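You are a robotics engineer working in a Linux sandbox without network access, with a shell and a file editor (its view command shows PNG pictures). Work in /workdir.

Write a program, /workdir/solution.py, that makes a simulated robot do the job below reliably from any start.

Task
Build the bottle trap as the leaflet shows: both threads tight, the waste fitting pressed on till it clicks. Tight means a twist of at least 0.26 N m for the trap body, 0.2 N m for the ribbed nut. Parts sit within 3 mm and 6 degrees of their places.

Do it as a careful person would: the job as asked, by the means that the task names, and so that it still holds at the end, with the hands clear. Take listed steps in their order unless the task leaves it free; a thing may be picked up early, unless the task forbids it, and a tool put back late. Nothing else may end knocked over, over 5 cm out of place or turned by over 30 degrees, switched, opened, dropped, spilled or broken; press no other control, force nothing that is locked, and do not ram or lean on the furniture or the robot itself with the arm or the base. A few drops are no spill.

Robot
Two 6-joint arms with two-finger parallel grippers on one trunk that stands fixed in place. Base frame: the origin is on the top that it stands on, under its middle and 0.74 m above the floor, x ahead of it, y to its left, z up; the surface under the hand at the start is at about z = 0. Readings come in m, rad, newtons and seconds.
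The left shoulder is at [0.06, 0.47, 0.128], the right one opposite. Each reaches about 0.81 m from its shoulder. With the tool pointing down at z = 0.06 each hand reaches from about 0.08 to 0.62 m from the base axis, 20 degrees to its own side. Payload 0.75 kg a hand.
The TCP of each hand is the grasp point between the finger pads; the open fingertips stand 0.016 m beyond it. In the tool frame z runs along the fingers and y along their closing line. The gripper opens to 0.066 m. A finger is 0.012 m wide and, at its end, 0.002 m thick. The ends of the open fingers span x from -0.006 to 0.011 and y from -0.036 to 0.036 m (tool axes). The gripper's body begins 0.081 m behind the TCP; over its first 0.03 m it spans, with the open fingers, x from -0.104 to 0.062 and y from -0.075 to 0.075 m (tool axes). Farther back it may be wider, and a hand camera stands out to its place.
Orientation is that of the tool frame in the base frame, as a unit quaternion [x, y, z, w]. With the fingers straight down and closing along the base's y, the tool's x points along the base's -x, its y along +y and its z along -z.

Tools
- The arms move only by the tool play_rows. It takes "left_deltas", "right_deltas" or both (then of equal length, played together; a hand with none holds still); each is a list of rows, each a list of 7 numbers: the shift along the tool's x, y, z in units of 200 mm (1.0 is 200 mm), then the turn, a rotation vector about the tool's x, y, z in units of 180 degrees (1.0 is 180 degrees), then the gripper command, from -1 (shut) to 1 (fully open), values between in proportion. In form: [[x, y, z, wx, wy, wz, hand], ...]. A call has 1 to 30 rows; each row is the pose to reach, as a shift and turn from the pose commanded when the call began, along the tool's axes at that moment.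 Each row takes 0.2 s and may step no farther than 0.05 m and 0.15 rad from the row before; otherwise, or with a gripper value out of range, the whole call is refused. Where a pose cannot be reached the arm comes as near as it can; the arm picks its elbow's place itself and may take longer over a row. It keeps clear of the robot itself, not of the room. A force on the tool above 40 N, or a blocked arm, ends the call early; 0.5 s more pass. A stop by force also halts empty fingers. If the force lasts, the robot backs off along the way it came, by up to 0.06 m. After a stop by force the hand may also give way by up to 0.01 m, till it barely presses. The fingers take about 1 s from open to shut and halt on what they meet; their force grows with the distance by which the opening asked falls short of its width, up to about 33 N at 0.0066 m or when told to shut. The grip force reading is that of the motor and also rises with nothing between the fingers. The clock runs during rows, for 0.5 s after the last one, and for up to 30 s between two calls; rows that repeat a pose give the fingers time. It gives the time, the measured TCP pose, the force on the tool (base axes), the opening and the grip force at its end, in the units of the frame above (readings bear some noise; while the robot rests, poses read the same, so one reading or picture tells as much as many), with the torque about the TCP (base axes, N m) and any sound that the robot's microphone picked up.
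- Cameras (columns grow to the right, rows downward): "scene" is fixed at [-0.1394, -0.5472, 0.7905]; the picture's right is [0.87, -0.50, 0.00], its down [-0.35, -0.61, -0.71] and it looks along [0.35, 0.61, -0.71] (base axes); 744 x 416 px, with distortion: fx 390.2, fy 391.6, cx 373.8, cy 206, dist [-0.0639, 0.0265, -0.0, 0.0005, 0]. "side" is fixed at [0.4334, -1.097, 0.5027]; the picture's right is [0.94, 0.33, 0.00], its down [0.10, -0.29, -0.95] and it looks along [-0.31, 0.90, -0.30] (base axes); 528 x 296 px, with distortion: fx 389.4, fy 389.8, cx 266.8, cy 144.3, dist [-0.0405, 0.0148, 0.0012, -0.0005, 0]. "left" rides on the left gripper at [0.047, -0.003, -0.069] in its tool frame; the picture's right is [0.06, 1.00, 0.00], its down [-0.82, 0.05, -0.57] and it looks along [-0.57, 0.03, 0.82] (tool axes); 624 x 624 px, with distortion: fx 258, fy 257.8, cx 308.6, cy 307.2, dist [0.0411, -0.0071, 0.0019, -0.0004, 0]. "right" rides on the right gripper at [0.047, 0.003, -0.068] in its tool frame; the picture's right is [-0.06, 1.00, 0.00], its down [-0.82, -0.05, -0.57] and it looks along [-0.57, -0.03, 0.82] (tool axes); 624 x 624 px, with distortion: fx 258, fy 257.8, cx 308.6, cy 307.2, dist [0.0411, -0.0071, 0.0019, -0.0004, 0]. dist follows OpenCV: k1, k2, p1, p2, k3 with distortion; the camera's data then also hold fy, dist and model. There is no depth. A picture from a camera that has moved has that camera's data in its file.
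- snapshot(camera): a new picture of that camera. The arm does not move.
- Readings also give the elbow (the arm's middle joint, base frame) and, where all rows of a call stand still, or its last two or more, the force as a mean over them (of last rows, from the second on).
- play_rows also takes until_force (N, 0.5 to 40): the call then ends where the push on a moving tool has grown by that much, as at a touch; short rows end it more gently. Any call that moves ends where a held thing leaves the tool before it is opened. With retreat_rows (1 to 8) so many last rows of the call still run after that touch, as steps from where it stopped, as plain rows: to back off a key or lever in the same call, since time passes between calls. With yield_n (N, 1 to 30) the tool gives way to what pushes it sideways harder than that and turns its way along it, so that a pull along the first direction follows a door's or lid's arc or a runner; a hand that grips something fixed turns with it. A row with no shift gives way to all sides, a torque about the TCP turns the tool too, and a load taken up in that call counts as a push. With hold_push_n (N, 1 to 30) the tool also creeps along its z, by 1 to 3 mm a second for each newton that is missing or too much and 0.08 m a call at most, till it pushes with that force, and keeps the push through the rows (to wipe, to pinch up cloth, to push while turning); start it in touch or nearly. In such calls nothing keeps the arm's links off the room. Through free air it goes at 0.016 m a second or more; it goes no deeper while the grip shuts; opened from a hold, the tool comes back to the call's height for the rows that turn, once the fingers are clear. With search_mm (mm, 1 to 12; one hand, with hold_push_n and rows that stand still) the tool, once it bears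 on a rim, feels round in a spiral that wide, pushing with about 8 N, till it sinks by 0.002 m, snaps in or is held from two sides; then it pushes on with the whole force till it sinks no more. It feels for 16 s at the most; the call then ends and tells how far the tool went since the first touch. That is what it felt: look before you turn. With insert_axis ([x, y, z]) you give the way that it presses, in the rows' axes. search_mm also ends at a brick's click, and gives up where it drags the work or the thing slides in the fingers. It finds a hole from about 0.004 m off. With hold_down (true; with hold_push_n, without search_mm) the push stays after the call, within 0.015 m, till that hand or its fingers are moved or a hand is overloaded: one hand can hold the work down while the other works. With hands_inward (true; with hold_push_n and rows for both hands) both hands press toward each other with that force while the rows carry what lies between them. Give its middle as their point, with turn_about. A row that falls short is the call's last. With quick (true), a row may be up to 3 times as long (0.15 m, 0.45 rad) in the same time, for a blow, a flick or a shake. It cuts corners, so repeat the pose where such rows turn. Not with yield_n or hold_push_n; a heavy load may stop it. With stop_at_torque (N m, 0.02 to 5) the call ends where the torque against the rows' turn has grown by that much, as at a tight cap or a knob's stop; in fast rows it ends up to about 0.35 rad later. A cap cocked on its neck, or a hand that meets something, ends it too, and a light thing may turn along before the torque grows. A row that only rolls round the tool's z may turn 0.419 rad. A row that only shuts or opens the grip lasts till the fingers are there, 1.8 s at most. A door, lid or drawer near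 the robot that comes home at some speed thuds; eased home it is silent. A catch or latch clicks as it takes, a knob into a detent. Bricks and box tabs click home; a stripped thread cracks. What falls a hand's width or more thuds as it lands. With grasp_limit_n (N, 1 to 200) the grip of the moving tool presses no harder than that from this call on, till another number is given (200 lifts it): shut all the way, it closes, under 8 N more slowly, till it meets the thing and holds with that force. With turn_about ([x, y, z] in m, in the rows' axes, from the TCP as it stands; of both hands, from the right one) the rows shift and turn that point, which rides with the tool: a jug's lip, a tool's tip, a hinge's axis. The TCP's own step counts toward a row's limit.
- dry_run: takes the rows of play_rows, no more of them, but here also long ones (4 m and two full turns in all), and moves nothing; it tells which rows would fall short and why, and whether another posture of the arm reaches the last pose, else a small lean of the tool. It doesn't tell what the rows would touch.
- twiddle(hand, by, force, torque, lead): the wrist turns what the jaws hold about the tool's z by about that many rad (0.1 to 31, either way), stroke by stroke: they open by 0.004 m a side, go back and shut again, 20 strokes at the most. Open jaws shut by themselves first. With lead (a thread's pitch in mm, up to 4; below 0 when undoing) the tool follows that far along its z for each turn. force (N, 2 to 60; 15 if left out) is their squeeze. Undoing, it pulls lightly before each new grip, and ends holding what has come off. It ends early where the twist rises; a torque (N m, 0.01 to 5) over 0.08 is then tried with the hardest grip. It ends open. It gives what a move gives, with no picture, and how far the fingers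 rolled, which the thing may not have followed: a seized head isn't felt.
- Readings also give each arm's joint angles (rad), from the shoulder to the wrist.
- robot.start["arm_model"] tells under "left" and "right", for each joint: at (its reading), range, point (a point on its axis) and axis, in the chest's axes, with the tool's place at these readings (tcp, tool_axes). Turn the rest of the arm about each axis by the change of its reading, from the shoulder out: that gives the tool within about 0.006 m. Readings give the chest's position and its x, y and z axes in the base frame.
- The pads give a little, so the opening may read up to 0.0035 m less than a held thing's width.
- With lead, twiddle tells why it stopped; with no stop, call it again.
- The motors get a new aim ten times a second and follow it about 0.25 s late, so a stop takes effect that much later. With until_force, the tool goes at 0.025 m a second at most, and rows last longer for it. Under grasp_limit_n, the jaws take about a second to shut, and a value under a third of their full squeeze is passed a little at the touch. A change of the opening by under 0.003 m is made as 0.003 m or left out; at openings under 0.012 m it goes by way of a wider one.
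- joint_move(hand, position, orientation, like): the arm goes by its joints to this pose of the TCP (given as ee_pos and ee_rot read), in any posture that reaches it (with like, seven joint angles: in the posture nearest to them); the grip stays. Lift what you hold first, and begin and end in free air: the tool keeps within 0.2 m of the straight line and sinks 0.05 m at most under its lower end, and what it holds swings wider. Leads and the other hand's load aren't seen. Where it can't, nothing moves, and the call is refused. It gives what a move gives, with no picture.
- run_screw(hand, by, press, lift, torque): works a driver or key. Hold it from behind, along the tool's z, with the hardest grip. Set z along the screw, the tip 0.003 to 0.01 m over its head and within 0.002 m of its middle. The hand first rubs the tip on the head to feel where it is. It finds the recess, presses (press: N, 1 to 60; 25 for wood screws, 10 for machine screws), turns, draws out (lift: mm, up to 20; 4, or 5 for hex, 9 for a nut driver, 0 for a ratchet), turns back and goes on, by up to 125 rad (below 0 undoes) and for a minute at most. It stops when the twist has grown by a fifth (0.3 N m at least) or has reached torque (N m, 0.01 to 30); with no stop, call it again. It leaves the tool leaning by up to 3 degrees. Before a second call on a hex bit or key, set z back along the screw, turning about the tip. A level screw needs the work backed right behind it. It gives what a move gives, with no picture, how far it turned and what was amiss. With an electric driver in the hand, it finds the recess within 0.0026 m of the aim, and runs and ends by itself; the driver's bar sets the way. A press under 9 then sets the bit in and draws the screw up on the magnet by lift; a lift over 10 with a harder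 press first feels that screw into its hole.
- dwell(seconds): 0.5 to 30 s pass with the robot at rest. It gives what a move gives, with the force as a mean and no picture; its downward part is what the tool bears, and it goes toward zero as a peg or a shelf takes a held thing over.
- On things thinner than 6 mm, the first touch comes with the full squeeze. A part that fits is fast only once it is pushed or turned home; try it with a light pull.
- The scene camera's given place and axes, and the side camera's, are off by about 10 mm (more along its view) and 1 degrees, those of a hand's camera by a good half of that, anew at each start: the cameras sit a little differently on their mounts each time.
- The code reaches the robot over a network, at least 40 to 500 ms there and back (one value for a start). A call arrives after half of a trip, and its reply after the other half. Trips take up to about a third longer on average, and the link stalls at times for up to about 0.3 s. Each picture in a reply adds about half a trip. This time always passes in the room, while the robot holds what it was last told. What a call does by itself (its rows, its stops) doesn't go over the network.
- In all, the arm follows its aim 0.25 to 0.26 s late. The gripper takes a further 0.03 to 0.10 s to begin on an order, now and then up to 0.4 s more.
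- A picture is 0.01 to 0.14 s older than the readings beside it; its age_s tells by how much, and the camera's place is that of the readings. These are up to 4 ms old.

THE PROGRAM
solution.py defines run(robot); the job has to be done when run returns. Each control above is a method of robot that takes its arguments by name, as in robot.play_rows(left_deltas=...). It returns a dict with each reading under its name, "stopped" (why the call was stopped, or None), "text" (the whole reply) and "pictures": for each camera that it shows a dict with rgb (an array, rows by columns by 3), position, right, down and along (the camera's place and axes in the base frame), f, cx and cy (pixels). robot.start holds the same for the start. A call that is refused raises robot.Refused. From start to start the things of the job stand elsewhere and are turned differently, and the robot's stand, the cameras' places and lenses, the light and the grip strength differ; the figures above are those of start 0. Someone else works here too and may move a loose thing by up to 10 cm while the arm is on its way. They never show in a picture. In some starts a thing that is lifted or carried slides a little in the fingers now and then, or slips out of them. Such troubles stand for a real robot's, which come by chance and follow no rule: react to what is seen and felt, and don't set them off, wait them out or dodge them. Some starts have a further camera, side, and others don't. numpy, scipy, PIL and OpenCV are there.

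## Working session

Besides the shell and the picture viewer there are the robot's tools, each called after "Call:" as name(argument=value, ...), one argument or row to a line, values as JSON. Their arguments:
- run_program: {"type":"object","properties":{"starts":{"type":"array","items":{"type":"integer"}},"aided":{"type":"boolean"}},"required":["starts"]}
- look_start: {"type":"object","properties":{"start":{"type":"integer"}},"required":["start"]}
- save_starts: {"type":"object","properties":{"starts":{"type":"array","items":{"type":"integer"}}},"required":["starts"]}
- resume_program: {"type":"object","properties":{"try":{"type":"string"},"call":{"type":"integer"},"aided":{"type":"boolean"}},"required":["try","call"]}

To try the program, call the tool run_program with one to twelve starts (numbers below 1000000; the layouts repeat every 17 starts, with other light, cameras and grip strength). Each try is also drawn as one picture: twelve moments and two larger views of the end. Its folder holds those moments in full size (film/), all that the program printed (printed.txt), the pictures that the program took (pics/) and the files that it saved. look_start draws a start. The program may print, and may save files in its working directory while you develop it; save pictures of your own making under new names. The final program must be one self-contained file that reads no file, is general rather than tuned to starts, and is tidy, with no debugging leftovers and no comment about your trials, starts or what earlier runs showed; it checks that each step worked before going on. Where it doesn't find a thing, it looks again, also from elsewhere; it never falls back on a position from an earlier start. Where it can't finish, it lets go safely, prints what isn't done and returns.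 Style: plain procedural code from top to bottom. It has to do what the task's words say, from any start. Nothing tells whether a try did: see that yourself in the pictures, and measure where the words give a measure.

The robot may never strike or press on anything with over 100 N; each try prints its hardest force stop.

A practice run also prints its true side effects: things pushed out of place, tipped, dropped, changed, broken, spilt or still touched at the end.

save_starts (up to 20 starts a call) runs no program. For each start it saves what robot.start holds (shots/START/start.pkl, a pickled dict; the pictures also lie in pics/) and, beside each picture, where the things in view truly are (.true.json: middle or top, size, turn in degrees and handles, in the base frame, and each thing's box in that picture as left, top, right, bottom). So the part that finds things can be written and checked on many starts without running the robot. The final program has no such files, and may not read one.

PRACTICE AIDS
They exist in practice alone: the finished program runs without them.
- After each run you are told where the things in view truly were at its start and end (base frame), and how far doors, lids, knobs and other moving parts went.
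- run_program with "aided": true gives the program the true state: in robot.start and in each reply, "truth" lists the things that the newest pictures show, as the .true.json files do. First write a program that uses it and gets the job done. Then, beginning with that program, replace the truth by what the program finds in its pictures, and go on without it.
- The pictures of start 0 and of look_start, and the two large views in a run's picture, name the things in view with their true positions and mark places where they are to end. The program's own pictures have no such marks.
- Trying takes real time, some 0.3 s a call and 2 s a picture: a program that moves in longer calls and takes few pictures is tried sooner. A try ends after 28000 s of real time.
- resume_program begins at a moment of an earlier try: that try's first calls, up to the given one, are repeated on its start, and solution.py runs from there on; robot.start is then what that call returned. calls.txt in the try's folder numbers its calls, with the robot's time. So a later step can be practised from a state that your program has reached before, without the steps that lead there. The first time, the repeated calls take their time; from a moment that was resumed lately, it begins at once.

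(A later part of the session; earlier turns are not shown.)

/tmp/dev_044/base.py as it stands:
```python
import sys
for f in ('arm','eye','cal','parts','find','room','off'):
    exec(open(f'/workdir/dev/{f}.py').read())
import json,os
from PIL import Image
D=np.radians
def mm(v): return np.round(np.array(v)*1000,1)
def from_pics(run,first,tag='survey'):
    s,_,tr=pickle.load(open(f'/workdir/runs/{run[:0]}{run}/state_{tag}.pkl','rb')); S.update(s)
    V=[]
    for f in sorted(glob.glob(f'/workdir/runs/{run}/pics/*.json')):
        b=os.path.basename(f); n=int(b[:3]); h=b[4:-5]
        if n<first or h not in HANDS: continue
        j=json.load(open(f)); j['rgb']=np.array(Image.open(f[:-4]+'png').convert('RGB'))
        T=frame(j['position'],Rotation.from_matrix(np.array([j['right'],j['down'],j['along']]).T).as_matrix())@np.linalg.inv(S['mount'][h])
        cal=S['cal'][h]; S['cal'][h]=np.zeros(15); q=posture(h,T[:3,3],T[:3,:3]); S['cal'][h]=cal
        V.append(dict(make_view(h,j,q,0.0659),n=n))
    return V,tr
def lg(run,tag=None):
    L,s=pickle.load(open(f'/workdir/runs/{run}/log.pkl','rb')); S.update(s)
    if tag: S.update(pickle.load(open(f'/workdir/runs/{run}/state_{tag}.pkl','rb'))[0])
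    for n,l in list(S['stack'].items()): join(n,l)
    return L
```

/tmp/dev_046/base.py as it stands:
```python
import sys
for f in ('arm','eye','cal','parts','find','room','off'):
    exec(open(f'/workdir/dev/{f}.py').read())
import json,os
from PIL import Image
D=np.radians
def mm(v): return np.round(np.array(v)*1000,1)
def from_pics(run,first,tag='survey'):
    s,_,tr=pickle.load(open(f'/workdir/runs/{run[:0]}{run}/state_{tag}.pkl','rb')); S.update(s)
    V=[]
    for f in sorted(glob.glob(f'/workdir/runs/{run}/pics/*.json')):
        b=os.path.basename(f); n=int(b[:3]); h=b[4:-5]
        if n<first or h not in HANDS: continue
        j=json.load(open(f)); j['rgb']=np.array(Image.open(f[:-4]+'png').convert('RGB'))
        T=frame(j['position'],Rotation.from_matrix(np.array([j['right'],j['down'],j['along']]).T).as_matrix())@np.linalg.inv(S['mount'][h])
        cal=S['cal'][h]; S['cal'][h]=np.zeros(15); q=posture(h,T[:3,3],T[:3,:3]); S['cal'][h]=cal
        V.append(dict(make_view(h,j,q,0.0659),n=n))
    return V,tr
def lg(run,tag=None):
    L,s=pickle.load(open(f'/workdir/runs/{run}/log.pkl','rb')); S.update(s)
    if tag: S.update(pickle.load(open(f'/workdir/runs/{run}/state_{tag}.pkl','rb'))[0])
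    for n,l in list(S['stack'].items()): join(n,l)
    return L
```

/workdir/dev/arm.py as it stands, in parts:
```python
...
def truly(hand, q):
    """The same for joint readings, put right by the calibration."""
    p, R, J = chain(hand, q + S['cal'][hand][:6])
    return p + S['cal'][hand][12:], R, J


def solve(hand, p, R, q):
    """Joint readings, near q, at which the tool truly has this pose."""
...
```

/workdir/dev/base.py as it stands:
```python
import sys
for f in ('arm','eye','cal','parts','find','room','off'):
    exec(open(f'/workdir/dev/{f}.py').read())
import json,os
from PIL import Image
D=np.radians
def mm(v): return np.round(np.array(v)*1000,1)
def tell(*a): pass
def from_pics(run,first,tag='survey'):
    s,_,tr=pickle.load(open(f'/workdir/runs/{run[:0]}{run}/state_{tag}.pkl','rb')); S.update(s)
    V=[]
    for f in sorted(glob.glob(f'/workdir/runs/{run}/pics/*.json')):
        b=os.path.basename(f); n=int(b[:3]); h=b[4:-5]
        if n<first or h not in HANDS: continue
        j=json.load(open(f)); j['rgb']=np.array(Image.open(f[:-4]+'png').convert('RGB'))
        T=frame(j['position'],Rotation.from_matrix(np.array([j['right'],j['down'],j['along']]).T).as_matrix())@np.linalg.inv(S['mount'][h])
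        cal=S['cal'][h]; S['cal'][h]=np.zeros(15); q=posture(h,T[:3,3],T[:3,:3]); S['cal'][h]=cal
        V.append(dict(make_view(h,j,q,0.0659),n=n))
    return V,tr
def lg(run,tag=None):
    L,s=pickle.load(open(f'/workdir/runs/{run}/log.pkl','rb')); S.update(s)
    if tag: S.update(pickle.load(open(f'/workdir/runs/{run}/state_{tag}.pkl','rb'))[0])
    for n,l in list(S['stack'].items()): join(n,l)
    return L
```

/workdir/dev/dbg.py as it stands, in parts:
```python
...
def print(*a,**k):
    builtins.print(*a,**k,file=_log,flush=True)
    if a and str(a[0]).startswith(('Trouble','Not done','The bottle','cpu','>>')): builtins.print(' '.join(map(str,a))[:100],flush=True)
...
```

```bash
cd /workdir/runs/; ls -d 03[5-9]* 04[0-5]*; f=$(ls 044_start23/printed.txt); grep -n -i -B1 -A14 "axes washer" $f | cut -c1-170 | grep -v "near \["; grep -c "held washer" 0[34]*/printed.txt | grep -v ":0"
```

```text
035_start5
036_start5
037_start5
038_start5
039_start5
040_start5
041_start5
042_start5
043_start1
043_start12
044_start21
044_start22
044_start23
044_start27
044_start31
044_start32
044_start33
044_start35
045_start35
147-#450 760s steady right p [165.9  -0.4  85.2] z [12.7 55.9] q5 -0.05 F [-0.6, -0.7, 0.0] T [0.04, -0.04, 0.01] w 0.0522 g 30.9
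148:   axes washer yaw 70 z [ 0.  0. -1.] merit 1.0
149-   sight washer [196.3 233.6  10.9] moved [-0.3 -0.4 -0.5] tilt [0. 0.] 0.82
151-   sight washer [196.3 233.6  10.5] moved [ 0.   0.1 -0.5] tilt [0. 0.] 0.84
152-#459 772s shut left p [195.9 233.9  24.8] z [ 0.1 -0.2] q5 -1.28 F [1.9, -2.3, 4.6] T [0.34, 0.24, 0.06] w 0.0383 g 0.6
153-   flat [-1.1  0.  15. ] 0.71 0.74
154-   held washer [-1.1  0.  15. ] tilt [0.2 0. ] moved [-0.5  0.  -0.6] w 0.0383 0.71
155-   flat [-1.1  0.  15.1] 0.69 0.72
156-   held washer [-1.1  0.  15.1] tilt [0.2 0. ] moved [0.  0.  0.1] w 0.0383 0.69
157-   sight stack [165.9   0.   -0.2] moved [ 0.8 -0.5 -0.1] tilt [ 0.5 -0.2] 0.57
158-   TRUTH washer [0.168, -0.001, 0.18] yaw 102.0 tilt 1 [0.177, 0.184] 
159-   TRUTH cup [0.17, 0.0, 0.025] yaw 36.0 tilt 0 [0.001, 0.049] 
160-   TRUTH tube [0.17, 0.0, 0.112] yaw -69.0 tilt 0 [0.049, 0.174] 
161-   entered -0.4 41.8
162-   rests -0.6
031_start5/printed.txt:1
032_start5/printed.txt:2
043_start1/printed.txt:2
044_start22/printed.txt:8
044_start23/printed.txt:2
044_start31/printed.txt:8
044_start32/printed.txt:8
044_start33/printed.txt:8
```

```bash
cd /workdir/runs/; for r in 044_start22 044_start31 044_start32 044_start33 043_start1 032_start5 031_start5; do echo == $r; grep -m1 -A16 "axes washer" $r/printed.txt | cut -c1-160 | grep -v "near \[\|sight\|TRUTH cup\|TRUTH tube\|flat"; done; grep -n "grasp_limit\|0.038" 044_start23/*.py 044_start23/*.txt | head -5; ls 044_start23
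```

```text
== 044_start22
   axes washer yaw -50 z [ 0.  0. -1.] merit 18.3
#342 585s shut right p [  81.5 -204.3   25.4] z [-0.  -0.1] q5 0.88 F [-1.2, 1.9, 6.7] T [-0.36, 0.02, -0.03] w 0.0382 g 0.7
   held washer [ 7.9  0.6 24.5] tilt [-19.   0.] moved [8.3 0.7 9.4] w 0.0379 0.35
Trouble: the washer is not in the fingers
      at <lambda> > drop_in > bring > take > grasp > need call 345
   held washer [ 8.2  0.2 24.9] tilt [-19.6  -0.5] moved [8.5 0.2 9.8] w 0.0379 0.34
  sought washer [  82.1 -205.5   12.5] 1.0 0.85
   side [166.9   2.8   0.7] moved [2.  1.6 0.9] tilt [-0.1 -0.3] 0.81 room 15.0
   side miss [ 0.4 -0.3 -3.4]
#383 664s steady left p [167.8  -1.1  86.4] z [ 12.5 -55.9] q5 -0.07 F [-0.7, 3.8, 1.0] T [0.17, -0.01, 0.03] w 0.0514 g 32.9
   axes washer yaw -50 z [ 0.  0. -1.] merit 18.3
== 044_start31
   axes washer yaw -80 z [ 0.  0. -1.] merit 14.2
#350 654s shut right p [  30.9 -188.9   25.2] z [-0.1 -0.1] q5 1.45 F [-1.3, -1.0, 5.8] T [-0.2, -0.03, -0.02] w 0.0386 g 0.0
   held washer [ 8.6 -1.3 23.9] tilt [-18.9   0.6] moved [ 8.5 -1.2  8.5] w 0.0386 0.36
Trouble: the washer is not in the fingers
      at <lambda> > drop_in > bring > take > grasp > need call 353
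   held washer [ 8.6  0.3 24. ] tilt [-19.6   1. ] moved [8.5 0.4 8.7] w 0.0386 0.37
  sought washer [  30.3 -190.    12.5] 1.0 0.83
   side [162.2   0.3   0.1] moved [ 0.2 -1.9  0.3] tilt [-0.2 -0.1] 0.71 room 15.0
   side miss [ 0.7  0.4 -0.2]
#394 746s steady left p [161.5  -0.1  85.7] z [ 12.2 -56. ] q5 -0.03 F [0.8, -0.7, 0.2] T [-0.4, -0.11, -0.06] w 0.0522 g 32.6
   axes washer yaw -80 z [ 0.  0. -1.] merit 11.9
== 044_start32
   axes washer yaw 60 z [ 0.  0. -1.] merit 17.9
#336 588s shut right p [  74.5 -195.1   26. ] z [-0.1 -0.2] q5 -1.06 F [-0.8, -1.8, -4.1] T [0.36, 0.05, 0.0] w 0.0386 g 0.0
   held washer [ 8.4  0.6 24.2] tilt [-14.4  -0. ] moved [7.9 0.7 9.3] w 0.0386 0.35
Trouble: the washer is not in the fingers
      at <lambda> > drop_in > bring > take > grasp > need call 339
   held washer [ 8.4  2.3 24.1] tilt [-19.5   0.1] moved [7.9 2.3 9.1] w 0.0386 0.33
  sought washer [  74.2 -195.8   10.4] 1.0 0.85
   side [167.1  -0.4  -0.3] moved [ 1.5 -0.8 -0.5] tilt [-0.2 -0.2] 0.82 room 15.0
   side miss [ 0.5  0.5 -1.5]
#380 675s steady left p [167.   -2.5  85.1] z [ 12.6 -55.9] q5 -0.02 F [0.6, 2.8, -0.6] T [-0.42, -0.09, -0.06] w 0.0519 g 32.9
   axes washer yaw 60 z [ 0.  0. -1.] merit 17.9
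== 044_start33
   axes washer yaw -70 z [ 0.  0. -1.] merit 17.6
#346 586s shut right p [  43.  -177.8   28.2] z [-0.3 -0.1] q5 1.16 F [0.4, -6.6, -2.9] T [0.29, 0.06, -0.06] w 0.0386 g 0.1
   held washer [ 6.8 -0.2 25.1] tilt [-8.4 -0. ] moved [ 7.1 -0.2  9.7] w 0.0386 0.32
Trouble: the washer is not in the fingers
      at <lambda> > drop_in > bring > take > grasp > need call 349
   held washer [ 7.2 -1.9 24.8] tilt [-9.4 -0.4] moved [ 7.5 -1.9  9.4] w 0.0386 0.28
  sought washer [  41.  -178.    11.8] 1.0 0.82
   side [165.8   2.5  -0. ] moved [1.3 0.4 0.3] tilt [-0.4 -0.2] 0.69 room 15.0
   side miss [ 0.8 -0.  -1.4]
#388 667s steady left p [165.7   0.9  85.8] z [ 12. -56.] q5 -0.02 F [0.8, -0.5, -0.8] T [-0.41, -0.11, -0.02] w 0.0519 g 33.4
   axes washer yaw -70 z [ 0.  0. -1.] merit 17.6
== 043_start1
   axes washer yaw -70 z [ 0.  0. -1.] merit 14.0
#351 671s shut right p [  67.5 -211.8   26.3] z [-0.   0.1] q5 1.23 F [0.6, -0.5, 6.8] T [-0.34, 0.05, 0.01] w 0.0382 g 0.8
   held washer [-0.7 -0.  16.4] tilt [2.1 0.3] moved [-0.8  0.   0.7] w 0.0382 0.8
   held washer [-0.8 -0.1 16.7] tilt [2.5 0.3] moved [-0.1 -0.   0.3] w 0.0382 0.67
   TRUTH washer [0.166, -0.001, 0.182] yaw -16.0 tilt 2 [0.178, 0.186] 
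   entered -1.2 41.0
   rests -0.7
#369 705s  right p [163.5  -1.5 138.8] z [-0.5 -2.5] q5 -0.0 F [5.4, 24.7, 3.2] T [-0.37, -0.07, 0.0] w 0.0385 g 2.1
   gauge washer [163.4  -1.5 119. ] moved [-0.2 -0.1 -1.6] 0.72
   TRUTH washer [0.166, -0.001, 0.125] yaw -18.0 tilt 0 [0.122, 0.128] 
== 032_start5
== 031_start5
044_start23/solution.py:1088:GRIPS = {'cup': (0.036, 0.056, 0), 'ring': (0.0165, 0.002, 0), 'body': (0.081, 0.0386, 0), 'tube': (0.095, 0.0322, 0),
044_start23/solution.py:1089:         'washer': (0.0155, 0.039, 0.0383), 'nut': (0.02, 0.049, 0), 'fitting': (0.044, 0.056, 0), 'strainer': (0.027, 0.013, 0)}
044_start23/solution.py:1091:TIPS = {'body': (0.0745, 0.0386, (10, 20, 30))}
044_start23/printed.txt:43:   TRUTH ring [0.17, 0.001, 0.038] yaw 5.0 tilt 0 [0.036, 0.04] 
044_start23/printed.txt:107:#345 574s pressed right p [164.9   0.1 126.1] z [-0.1 -0.9] q5 -2.84 F [3.3, 12.1, 25.3] T [-0.54, -0.09, 0.05] w 0.038 g 30.9
calls.txt
film
film.png
log.pkl
pics
printed.txt
solution.py
state_0.pkl
state_1.pkl
state_2.pkl
state_3.pkl
state_4.pkl
state_5.pkl
state_6.pkl
state_7.pkl
state_8.pkl
```

```bash
cat > /tmp/t4.py <<'EOF'
exec(open('/workdir/dev/base.py').read()); exec(open('/workdir/dev/job.py').read())
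L=lg('049_start36')
v=[v for v in L if v['n']<501 and v['hand']=='right'][-1]; h='right'
p,R,_=truly(h,v['q']); q=solve(h,np.array([0.1667,0.0089,0.2123]),R,v['q']); print(q)
a=q
for z in np.arange(0.2123,0.31,0.015):
    b=solve(h,np.array([0.1667,0.0089,z]),R,a); print(round(z,3),b.round(3),mm(truly(h,b)[0]-[0.1667,0.0089,z]),np.abs(b-a).max().round(2)); a=b
EOF
python3 /tmp/t4.py
```

```text
[ 1.34  0.53  0.86  0.03  1.85 -0.14]
0.212 [ 1.34  0.53  0.86  0.03  1.85 -0.14] [-0. -0. -0.] 0.0
0.227 [ 1.34  0.55  0.77  0.03  1.92 -0.14] [-0. -0. -0.] 0.08
0.242 [ 1.34  0.57  0.67  0.03  1.99 -0.14] [-0. -0. -0.] 0.1
0.257 [ 1.34  0.62  0.54  0.03  2.08 -0.14] [-0. -0. -0.] 0.13
0.272 [ 1.34  0.74  0.26  0.03  2.24 -0.14] [-0. -0. -0.] 0.28
0.287 [ 1.34  0.72  0.26  0.03  2.26 -0.14] [-1.6 -6.8 -5.1] 0.02
0.302 [ 1.34  0.7   0.26  0.03  2.28 -0.14] [ -3.1 -13.7 -10.6] 0.02
```

```bash
cd /workdir; ls; ls dev; wc -l dev/*.py; cat dev/mk.sh; cat dev/arm.py
```

```text
__pycache__
dev
pics
runs
shots
solution.py
start0
arm.py
base.py
cal.py
cal1.py
cal_0.pkl
cal_12.pkl
cal_13.pkl
cal_19.pkl
cal_3.pkl
cal_5.pkl
cal_6.pkl
closeups.pkl
dbg.py
e0.py
e1.py
e2.py
e3.py
e4.py
e5.py
e6.py
e7.py
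e8.py
eye.py
f1.py
f2.py
f3.py
f4.py
f5.py
f6.py
find.py
job.py
kin0.py
kin1.py
known_12.pkl
lib0.py
lib1.py
mean_12_left.npy
mean_12_right.npy
mean_1_left.npy
mean_1_right.npy
mk.sh
mont.py
off.py
old
p1.py
p2.py
parts.py
plot.py
r1.py
r2.py
r3.py
r4.py
r5.py
raw.pkl
room.py
sec.pkl
sfm.py
show.py
sub.py
t1.py
t2.py
t3.py
t4.py
t5.py
t6.py
   289 dev/arm.py
    24 dev/base.py
    84 dev/cal.py
    45 dev/cal1.py
    69 dev/dbg.py
     1 dev/e0.py
     2 dev/e1.py
     7 dev/e2.py
    20 dev/e3.py
    11 dev/e4.py
    16 dev/e5.py
    23 dev/e6.py
    18 dev/e7.py
     9 dev/e8.py
   153 dev/eye.py
    33 dev/f1.py
    27 dev/f2.py
    10 dev/f3.py
    55 dev/f4.py
    57 dev/f5.py
    28 dev/f6.py
   268 dev/find.py
   597 dev/job.py
    32 dev/kin0.py
    48 dev/kin1.py
    21 dev/lib0.py
   112 dev/lib1.py
    18 dev/mont.py
    24 dev/off.py
    23 dev/p1.py
    13 dev/p2.py
   104 dev/parts.py
    12 dev/plot.py
    19 dev/r1.py
    37 dev/r2.py
    11 dev/r3.py
    14 dev/r4.py
    40 dev/r5.py
   387 dev/room.py
   101 dev/sfm.py
    11 dev/show.py
    12 dev/sub.py
     8 dev/t1.py
    21 dev/t2.py
     6 dev/t3.py
    25 dev/t4.py
    14 dev/t5.py
    15 dev/t6.py
  2974 total
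#!/bin/bash
cd /workdir/dev; cat arm.py eye.py cal.py parts.py find.py room.py $( [ -f job.py ] && echo job.py ) dbg.py $1.py > ../solution.py; python3 -m py_compile ../solution.py
import cv2
import numpy as np
from scipy.ndimage import uniform_filter
from scipy.spatial import cKDTree
from scipy.spatial.transform import Rotation

HANDS = ('left', 'right')
UP = np.array([0.0, 0.0, 1.0])

# ---------------------------------------------------------------- the arms

SHOULDER = {'left': np.array([0.06, 0.47, 0.128]), 'right': np.array([0.06, -0.47, 0.128])}
AXES = np.array([[0, 0, 1], [0, 1, 0], [0, 1, 0], [0, 0, 1], [0, 1, 0], [0, 0, 1.0]])
LINKS = np.array([[0, 0, 0], [0.05955, 0, 0.3], [0, 0, 0.3], [0, 0, 0], [0, 0, 0], [0, 0, 0.1998]])
SIGNS = {'left': np.array([-1, 1, 1, -1, 1, -1]), 'right': np.ones(6)}
LIMITS = np.array([[-3.0, -1.78, 0.06, -3.0, -1.8, -3.0], [3.0, 1.2, 3.05, 3.0, 2.17, 3.0]])
STIFFNESS = 300.0

S = {}


def need(condition, complaint):
    if not condition:
        raise RuntimeError(complaint)


def turn(vector):
    return cv2.Rodrigues(np.asarray(vector, float))[0]


def turn_of(matrix):
    return Rotation.from_matrix(matrix).as_rotvec()


def other(hand):
    return HANDS[hand == 'left']


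def chain(hand, q):
    """Place, axes and Jacobian of the tool at these joint angles."""
    p, R, points, axes = SHOULDER[hand], np.eye(3), [], []
    for axis, link, angle in zip(AXES, LINKS, q):
        points.append(p)
        axes.append(R @ axis)
        R = R @ turn(axis * angle)
        p = p + R @ link
    axes = np.array(axes)
    return p, R, np.vstack([np.cross(axes, p - np.array(points)).T, axes.T])


def truly(hand, q):
    """The same for joint readings, put right by the calibration."""
    p, R, J = chain(hand, q + S['cal'][hand][:6])
    return p + S['cal'][hand][12:], R, J


def solve(hand, p, R, q):
    """Joint readings, near q, at which the tool truly has this pose."""
    for _ in range(60):
        c, Rc, J = truly(hand, q)
        miss = np.r_[p - c, turn_of(R @ Rc.T)]
        if np.abs(miss).max() < 1e-6:
            break
        step = np.linalg.solve(J.T @ J + 1e-6 * np.eye(6), J.T @ miss)
        q = q + step / max(1, np.abs(step).max() / 0.3)
    return q


def joints(hand):
    """The joint readings, refined by the more finely read tool pose."""
    now = S['now']
    q = np.array(now[hand + '_joint angles'])[[0, 1, 3, 4, 5, 6]] * SIGNS[hand]
    p, R, J = chain(hand, q)
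    miss = np.r_[now[hand + '_ee_pos'] - p, turn_of(Rotation.from_quat(now[hand + '_ee_rot']).as_matrix() @ R.T)]
    weight = np.repeat([1e4, 1e3], 3)
    rows = np.vstack([J * weight[:, None], 2e3 * np.eye(6)])
    return q + np.linalg.lstsq(rows, np.r_[miss * weight, np.zeros(6)], rcond=None)[0]


def pose(hand):
    return truly(hand, joints(hand))[:2]


def bearing(hand, p):
    return np.arctan2(p[1] - SHOULDER[hand][1], p[0] - SHOULDER[hand][0])


def down(yaw, pitch=0.0, lean=0.0):
    """Fingers down, the camera looking toward yaw; pitch swings the fingers that way, lean to its left."""
    return turn([0, 0, yaw]) @ turn([lean, 0, 0]) @ turn([0, -pitch, 0]) @ np.diag([-1.0, 1.0, -1.0])


def wrap(angle, period=2 * np.pi):
    return (angle + period / 2) % period - period / 2


def posture(hand, p, R):
    """Joint readings for a pose, with the elbow up and the forearm unrolled."""
    wrist = p - LINKS[5, 2] * R[:, 2]
    toward = bearing(hand, wrist)
    out, high = np.linalg.norm((wrist - SHOULDER[hand])[:2]), wrist[2] - SHOULDER[hand][2]
    bend, crank = 2 * np.arccos(min(np.hypot(out, high) / 0.606, 0.999)), np.arctan2(LINKS[1, 0], LINKS[1, 2])
    rise = np.arctan2(out, high) - bend / 2
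    pitch = np.pi - np.arctan2(R[:2, 2] @ [np.cos(toward), np.sin(toward)], -R[2, 2])
    roll = wrap(toward + np.pi / 2 - np.arctan2(R[1, 1], R[0, 1]))
    return solve(hand, p, R, np.array([toward, rise - crank, bend + crank, 0.0, pitch - rise - bend, roll]))


def call(name, **arguments):
    reply = getattr(S['robot'], name)(**arguments)
    if 'left_ee_pos' in reply:
        S['now'] = reply
    return reply


def slack(q):
    """By how much each joint trails its aim: the sag under its load, and the play that friction leaves."""
    elbow = 0.05955 * np.cos(q[1]) + 0.3 * np.sin(q[1])
    load = 7.4 * elbow + 11.3 * (elbow + 0.3 * np.sin(q[1] + q[2])) + 0.7 * np.sin(q[1] + q[2] + q[4])
    return 1e-3 * np.array([0, -3.3 - 3.1 * load, -6.5, 0, 0, 0]), 1e-3 * np.array([2.7, 7 + 2 * abs(load), 7.8, 2.6, 3.5, 3.5])


def rows_for(hand, aims):
    p0, R0, _ = chain(hand, S['aim'][hand])
    poses = [chain(hand, aim) for aim in aims]
    return {hand + '_deltas': [[*(R0.T @ (p - p0) / 0.2), *(turn_of(R0.T @ R) / np.pi), S['grip'][hand]] for p, R, _ in poses]}


def play(hand, aims, **options):
    reply = call('play_rows', **rows_for(hand, aims), **options)
    S['aim'][hand] = aims[-1]
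    S['snapped'] |= 'snap' in reply['text'] or 'click' in reply['text']
    if reply['stopped'] or 'out of reach' in reply['text']:
        S['adrift'] = set(HANDS)
        raise RuntimeError(f'the {hand} arm was stopped: {reply["stopped"] or "out of reach"}')


def sync(hand):
    """Where the commanded pose isn't known, make it so by commanding the one that the arm has."""
    if hand in S['adrift']:
        S['adrift'].remove(hand)
        q = joints(hand)
        S['aim'][hand] = q + slack(q)[0]
        p, R, _ = chain(hand, S['aim'][hand])
        try:
            call('joint_move', hand=hand, position=list(p), orientation=list(Rotation.from_matrix(R).as_quat()),
                 like=list(S['now'][hand + '_joint angles']))
        except S['robot'].Refused:
            S['adrift'].add(hand)


def follow(hand, path):
    """Play a path of joint angles, each aim set ahead by the joint's sag and friction."""
    sync(hand)
    for first in range(0, len(path), 28):
        part = path[first:first + 28]
        q = joints(hand)
        sag, band = slack(q)
        lead = np.clip((S['aim'][hand] - q - sag) / band, -2.0, 2.0)
        way = np.abs(part[-1] - q)
        edge = np.clip(0.75 + way / 0.04, 0, 1)
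        aims = []
        for goal in part:
            sense = np.sign(goal - q)
            moving = (np.abs(goal - q) > 0.3e-3) & (way > 0.8e-3)
            lead = np.where(moving & (lead * sense < edge), sense * edge, lead)
            lead = np.where(way > 0.02, np.clip(lead, -1, 1), lead)
            sag, band = slack(goal)
            aims.append(goal + sag + lead * band)
            q = goal
        play(hand, aims + aims[-1:] * 2)


def line(hand, p, R, step=0.025):
    """Move the tool along a straight line."""
    p0, R0 = pose(hand)
    spin = turn_of(R0.T @ R)
    count = int(max(np.linalg.norm(p - p0) / step, np.linalg.norm(spin) / 0.11)) + 1
    path = [joints(hand)]
    for share in np.arange(1, count + 1) / count:
        path.append(solve(hand, p0 + (p - p0) * share, R0 @ turn(spin * share), path[-1]))
    follow(hand, path[1:])


def rise(hand, height):
    p, R = pose(hand)
    line(hand, p + UP * height, R, 0.01)


def swing(hand, goal):
    """Move by the joints to these joint readings."""
    q = joints(hand)
    poses = [chain(hand, q + (goal - q) * share) for share in np.linspace(0, 1, 21)]
    pace = max(max(np.linalg.norm(b[0] - a[0]) / 0.03, np.linalg.norm(turn_of(a[1].T @ b[1])) / 0.115)
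               for a, b in zip(poses, poses[1:]))
    count = int(20 * pace) + 1
    follow(hand, [q + (goal - q) * k / count for k in range(1, count + 1)])


def nudge(hand, step):
    """Move only the joints that step names, and leave all of them at ease."""
    sync(hand)
    q = joints(hand)
    sag, band = slack(q)
    rows = int(abs(step[1]) / 0.006) + 1
    push = [q + step * k / rows + sag + np.sign(step) * band for k in range(1, rows + 1)]
    play(hand, push + push[-1:] * 2 + [q + step + sag] * 2)


def placed(hand, point=np.zeros(3)):
    """Where a point of the tool's frame is, and how it moves with each joint."""
    p, R, J = truly(hand, joints(hand))
    return p + R @ point, J[:3] + np.cross(J[3:].T, R @ point).T


def settle(hand, point, goal, gap=0.0, within=0.0006):
    """Work a point of the tool's frame to where the shoulder alone would lower it by gap onto the goal.

    The wrist does the fine work, since the other joints stick.
    """
    R = pose(hand)[1]
    for count in range(14):
        p, J = placed(hand, point)
        drop, *wrist = np.linalg.solve(J[:, [1, 3, 4]], goal - p)
        aside, high = np.linalg.norm(J[:2, 3:5] @ wrist), -J[2, 1] * drop - gap
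        slow = 1 + max(count - 7, 0) / 5
        if aside < within * slow and abs(high) < max(0.0008, gap / 3) * slow:
            return
        if aside > 0.004:
            line(hand, goal + J[:, 1] * gap / J[2, 1] - R @ point, R, 0.004)
        else:
            step = np.array([0, -high / J[2, 1] * (abs(high) >= max(0.0008, gap / 3)), 0, *wrist, 0])
            step[3:5] *= np.abs(step[3:5]) * 0.2 > within / 2
            nudge(hand, step)
    raise RuntimeError(f'the {hand} hand does not get to its place')


def sink(hand, depth):
    """Lower the tool by the shoulder alone, which keeps its line best; gives what it fell short by."""
    goal = pose(hand)[0][2] - depth
    for extra in (0, 0.001, 0.002, 0.004):
        p, J = placed(hand)
        if p[2] - goal < 0.001:
            break
        nudge(hand, np.eye(6)[1] * (goal - extra - p[2]) / J[2, 1])
    return pose(hand)[0][2] - goal


def ease(hand, height=0.002):
    """Lift the tool a little by the shoulder alone."""
    nudge(hand, np.eye(6)[1] * height / placed(hand)[1][2, 1])


def press(hand, force):
    """Aim so far beyond where the tool is that it pushes down with about this force; 0 sets the arm at ease."""
    sync(hand)
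    q = joints(hand)
    sag, band = slack(q)
    aim = q + sag + np.eye(6)[1] * band[1] * (force > 0)
    aim[1:3] -= force * placed(hand)[1][2, 1:3] / STIFFNESS
    play(hand, [S['aim'][hand] + (aim - S['aim'][hand]) * min(k / 3, 1) for k in range(1, 6)])


def roll(hand, angle):
    count = int(abs(angle) / 0.3) + 1
    play(hand, [S['aim'][hand] + np.eye(6)[5] * angle * min(k / count, 1) for k in range(1, count + 3)])


def twist(hand):
    """The torque with which the hand turns the work about the tool's z."""
    return -float(np.dot(S['now'][hand + '_wrist_torque'], pose(hand)[1][:, 2]))


def fingers(hand, width):
    grip = float(np.clip(width / 0.033 - 1, -1, 1))
    if grip != S['grip'][hand]:
        S['grip'][hand] = grip
        play(hand, [S['aim'][hand]] * 6)


def shut(hand, force=200):
    """Shut the fingers; a light squeeze is asked for twice, since the first touch on a thin wall comes harder."""
    S['grip'][hand] = -1.0
    for rows, limit in [(6, force)] if force > 8 else [(12, 2 * force), (8, force)]:
        play(hand, [S['aim'][hand]] * rows, grasp_limit_n=limit)


def opening(hand):
    return S['now'][hand + '_grip_width']
```

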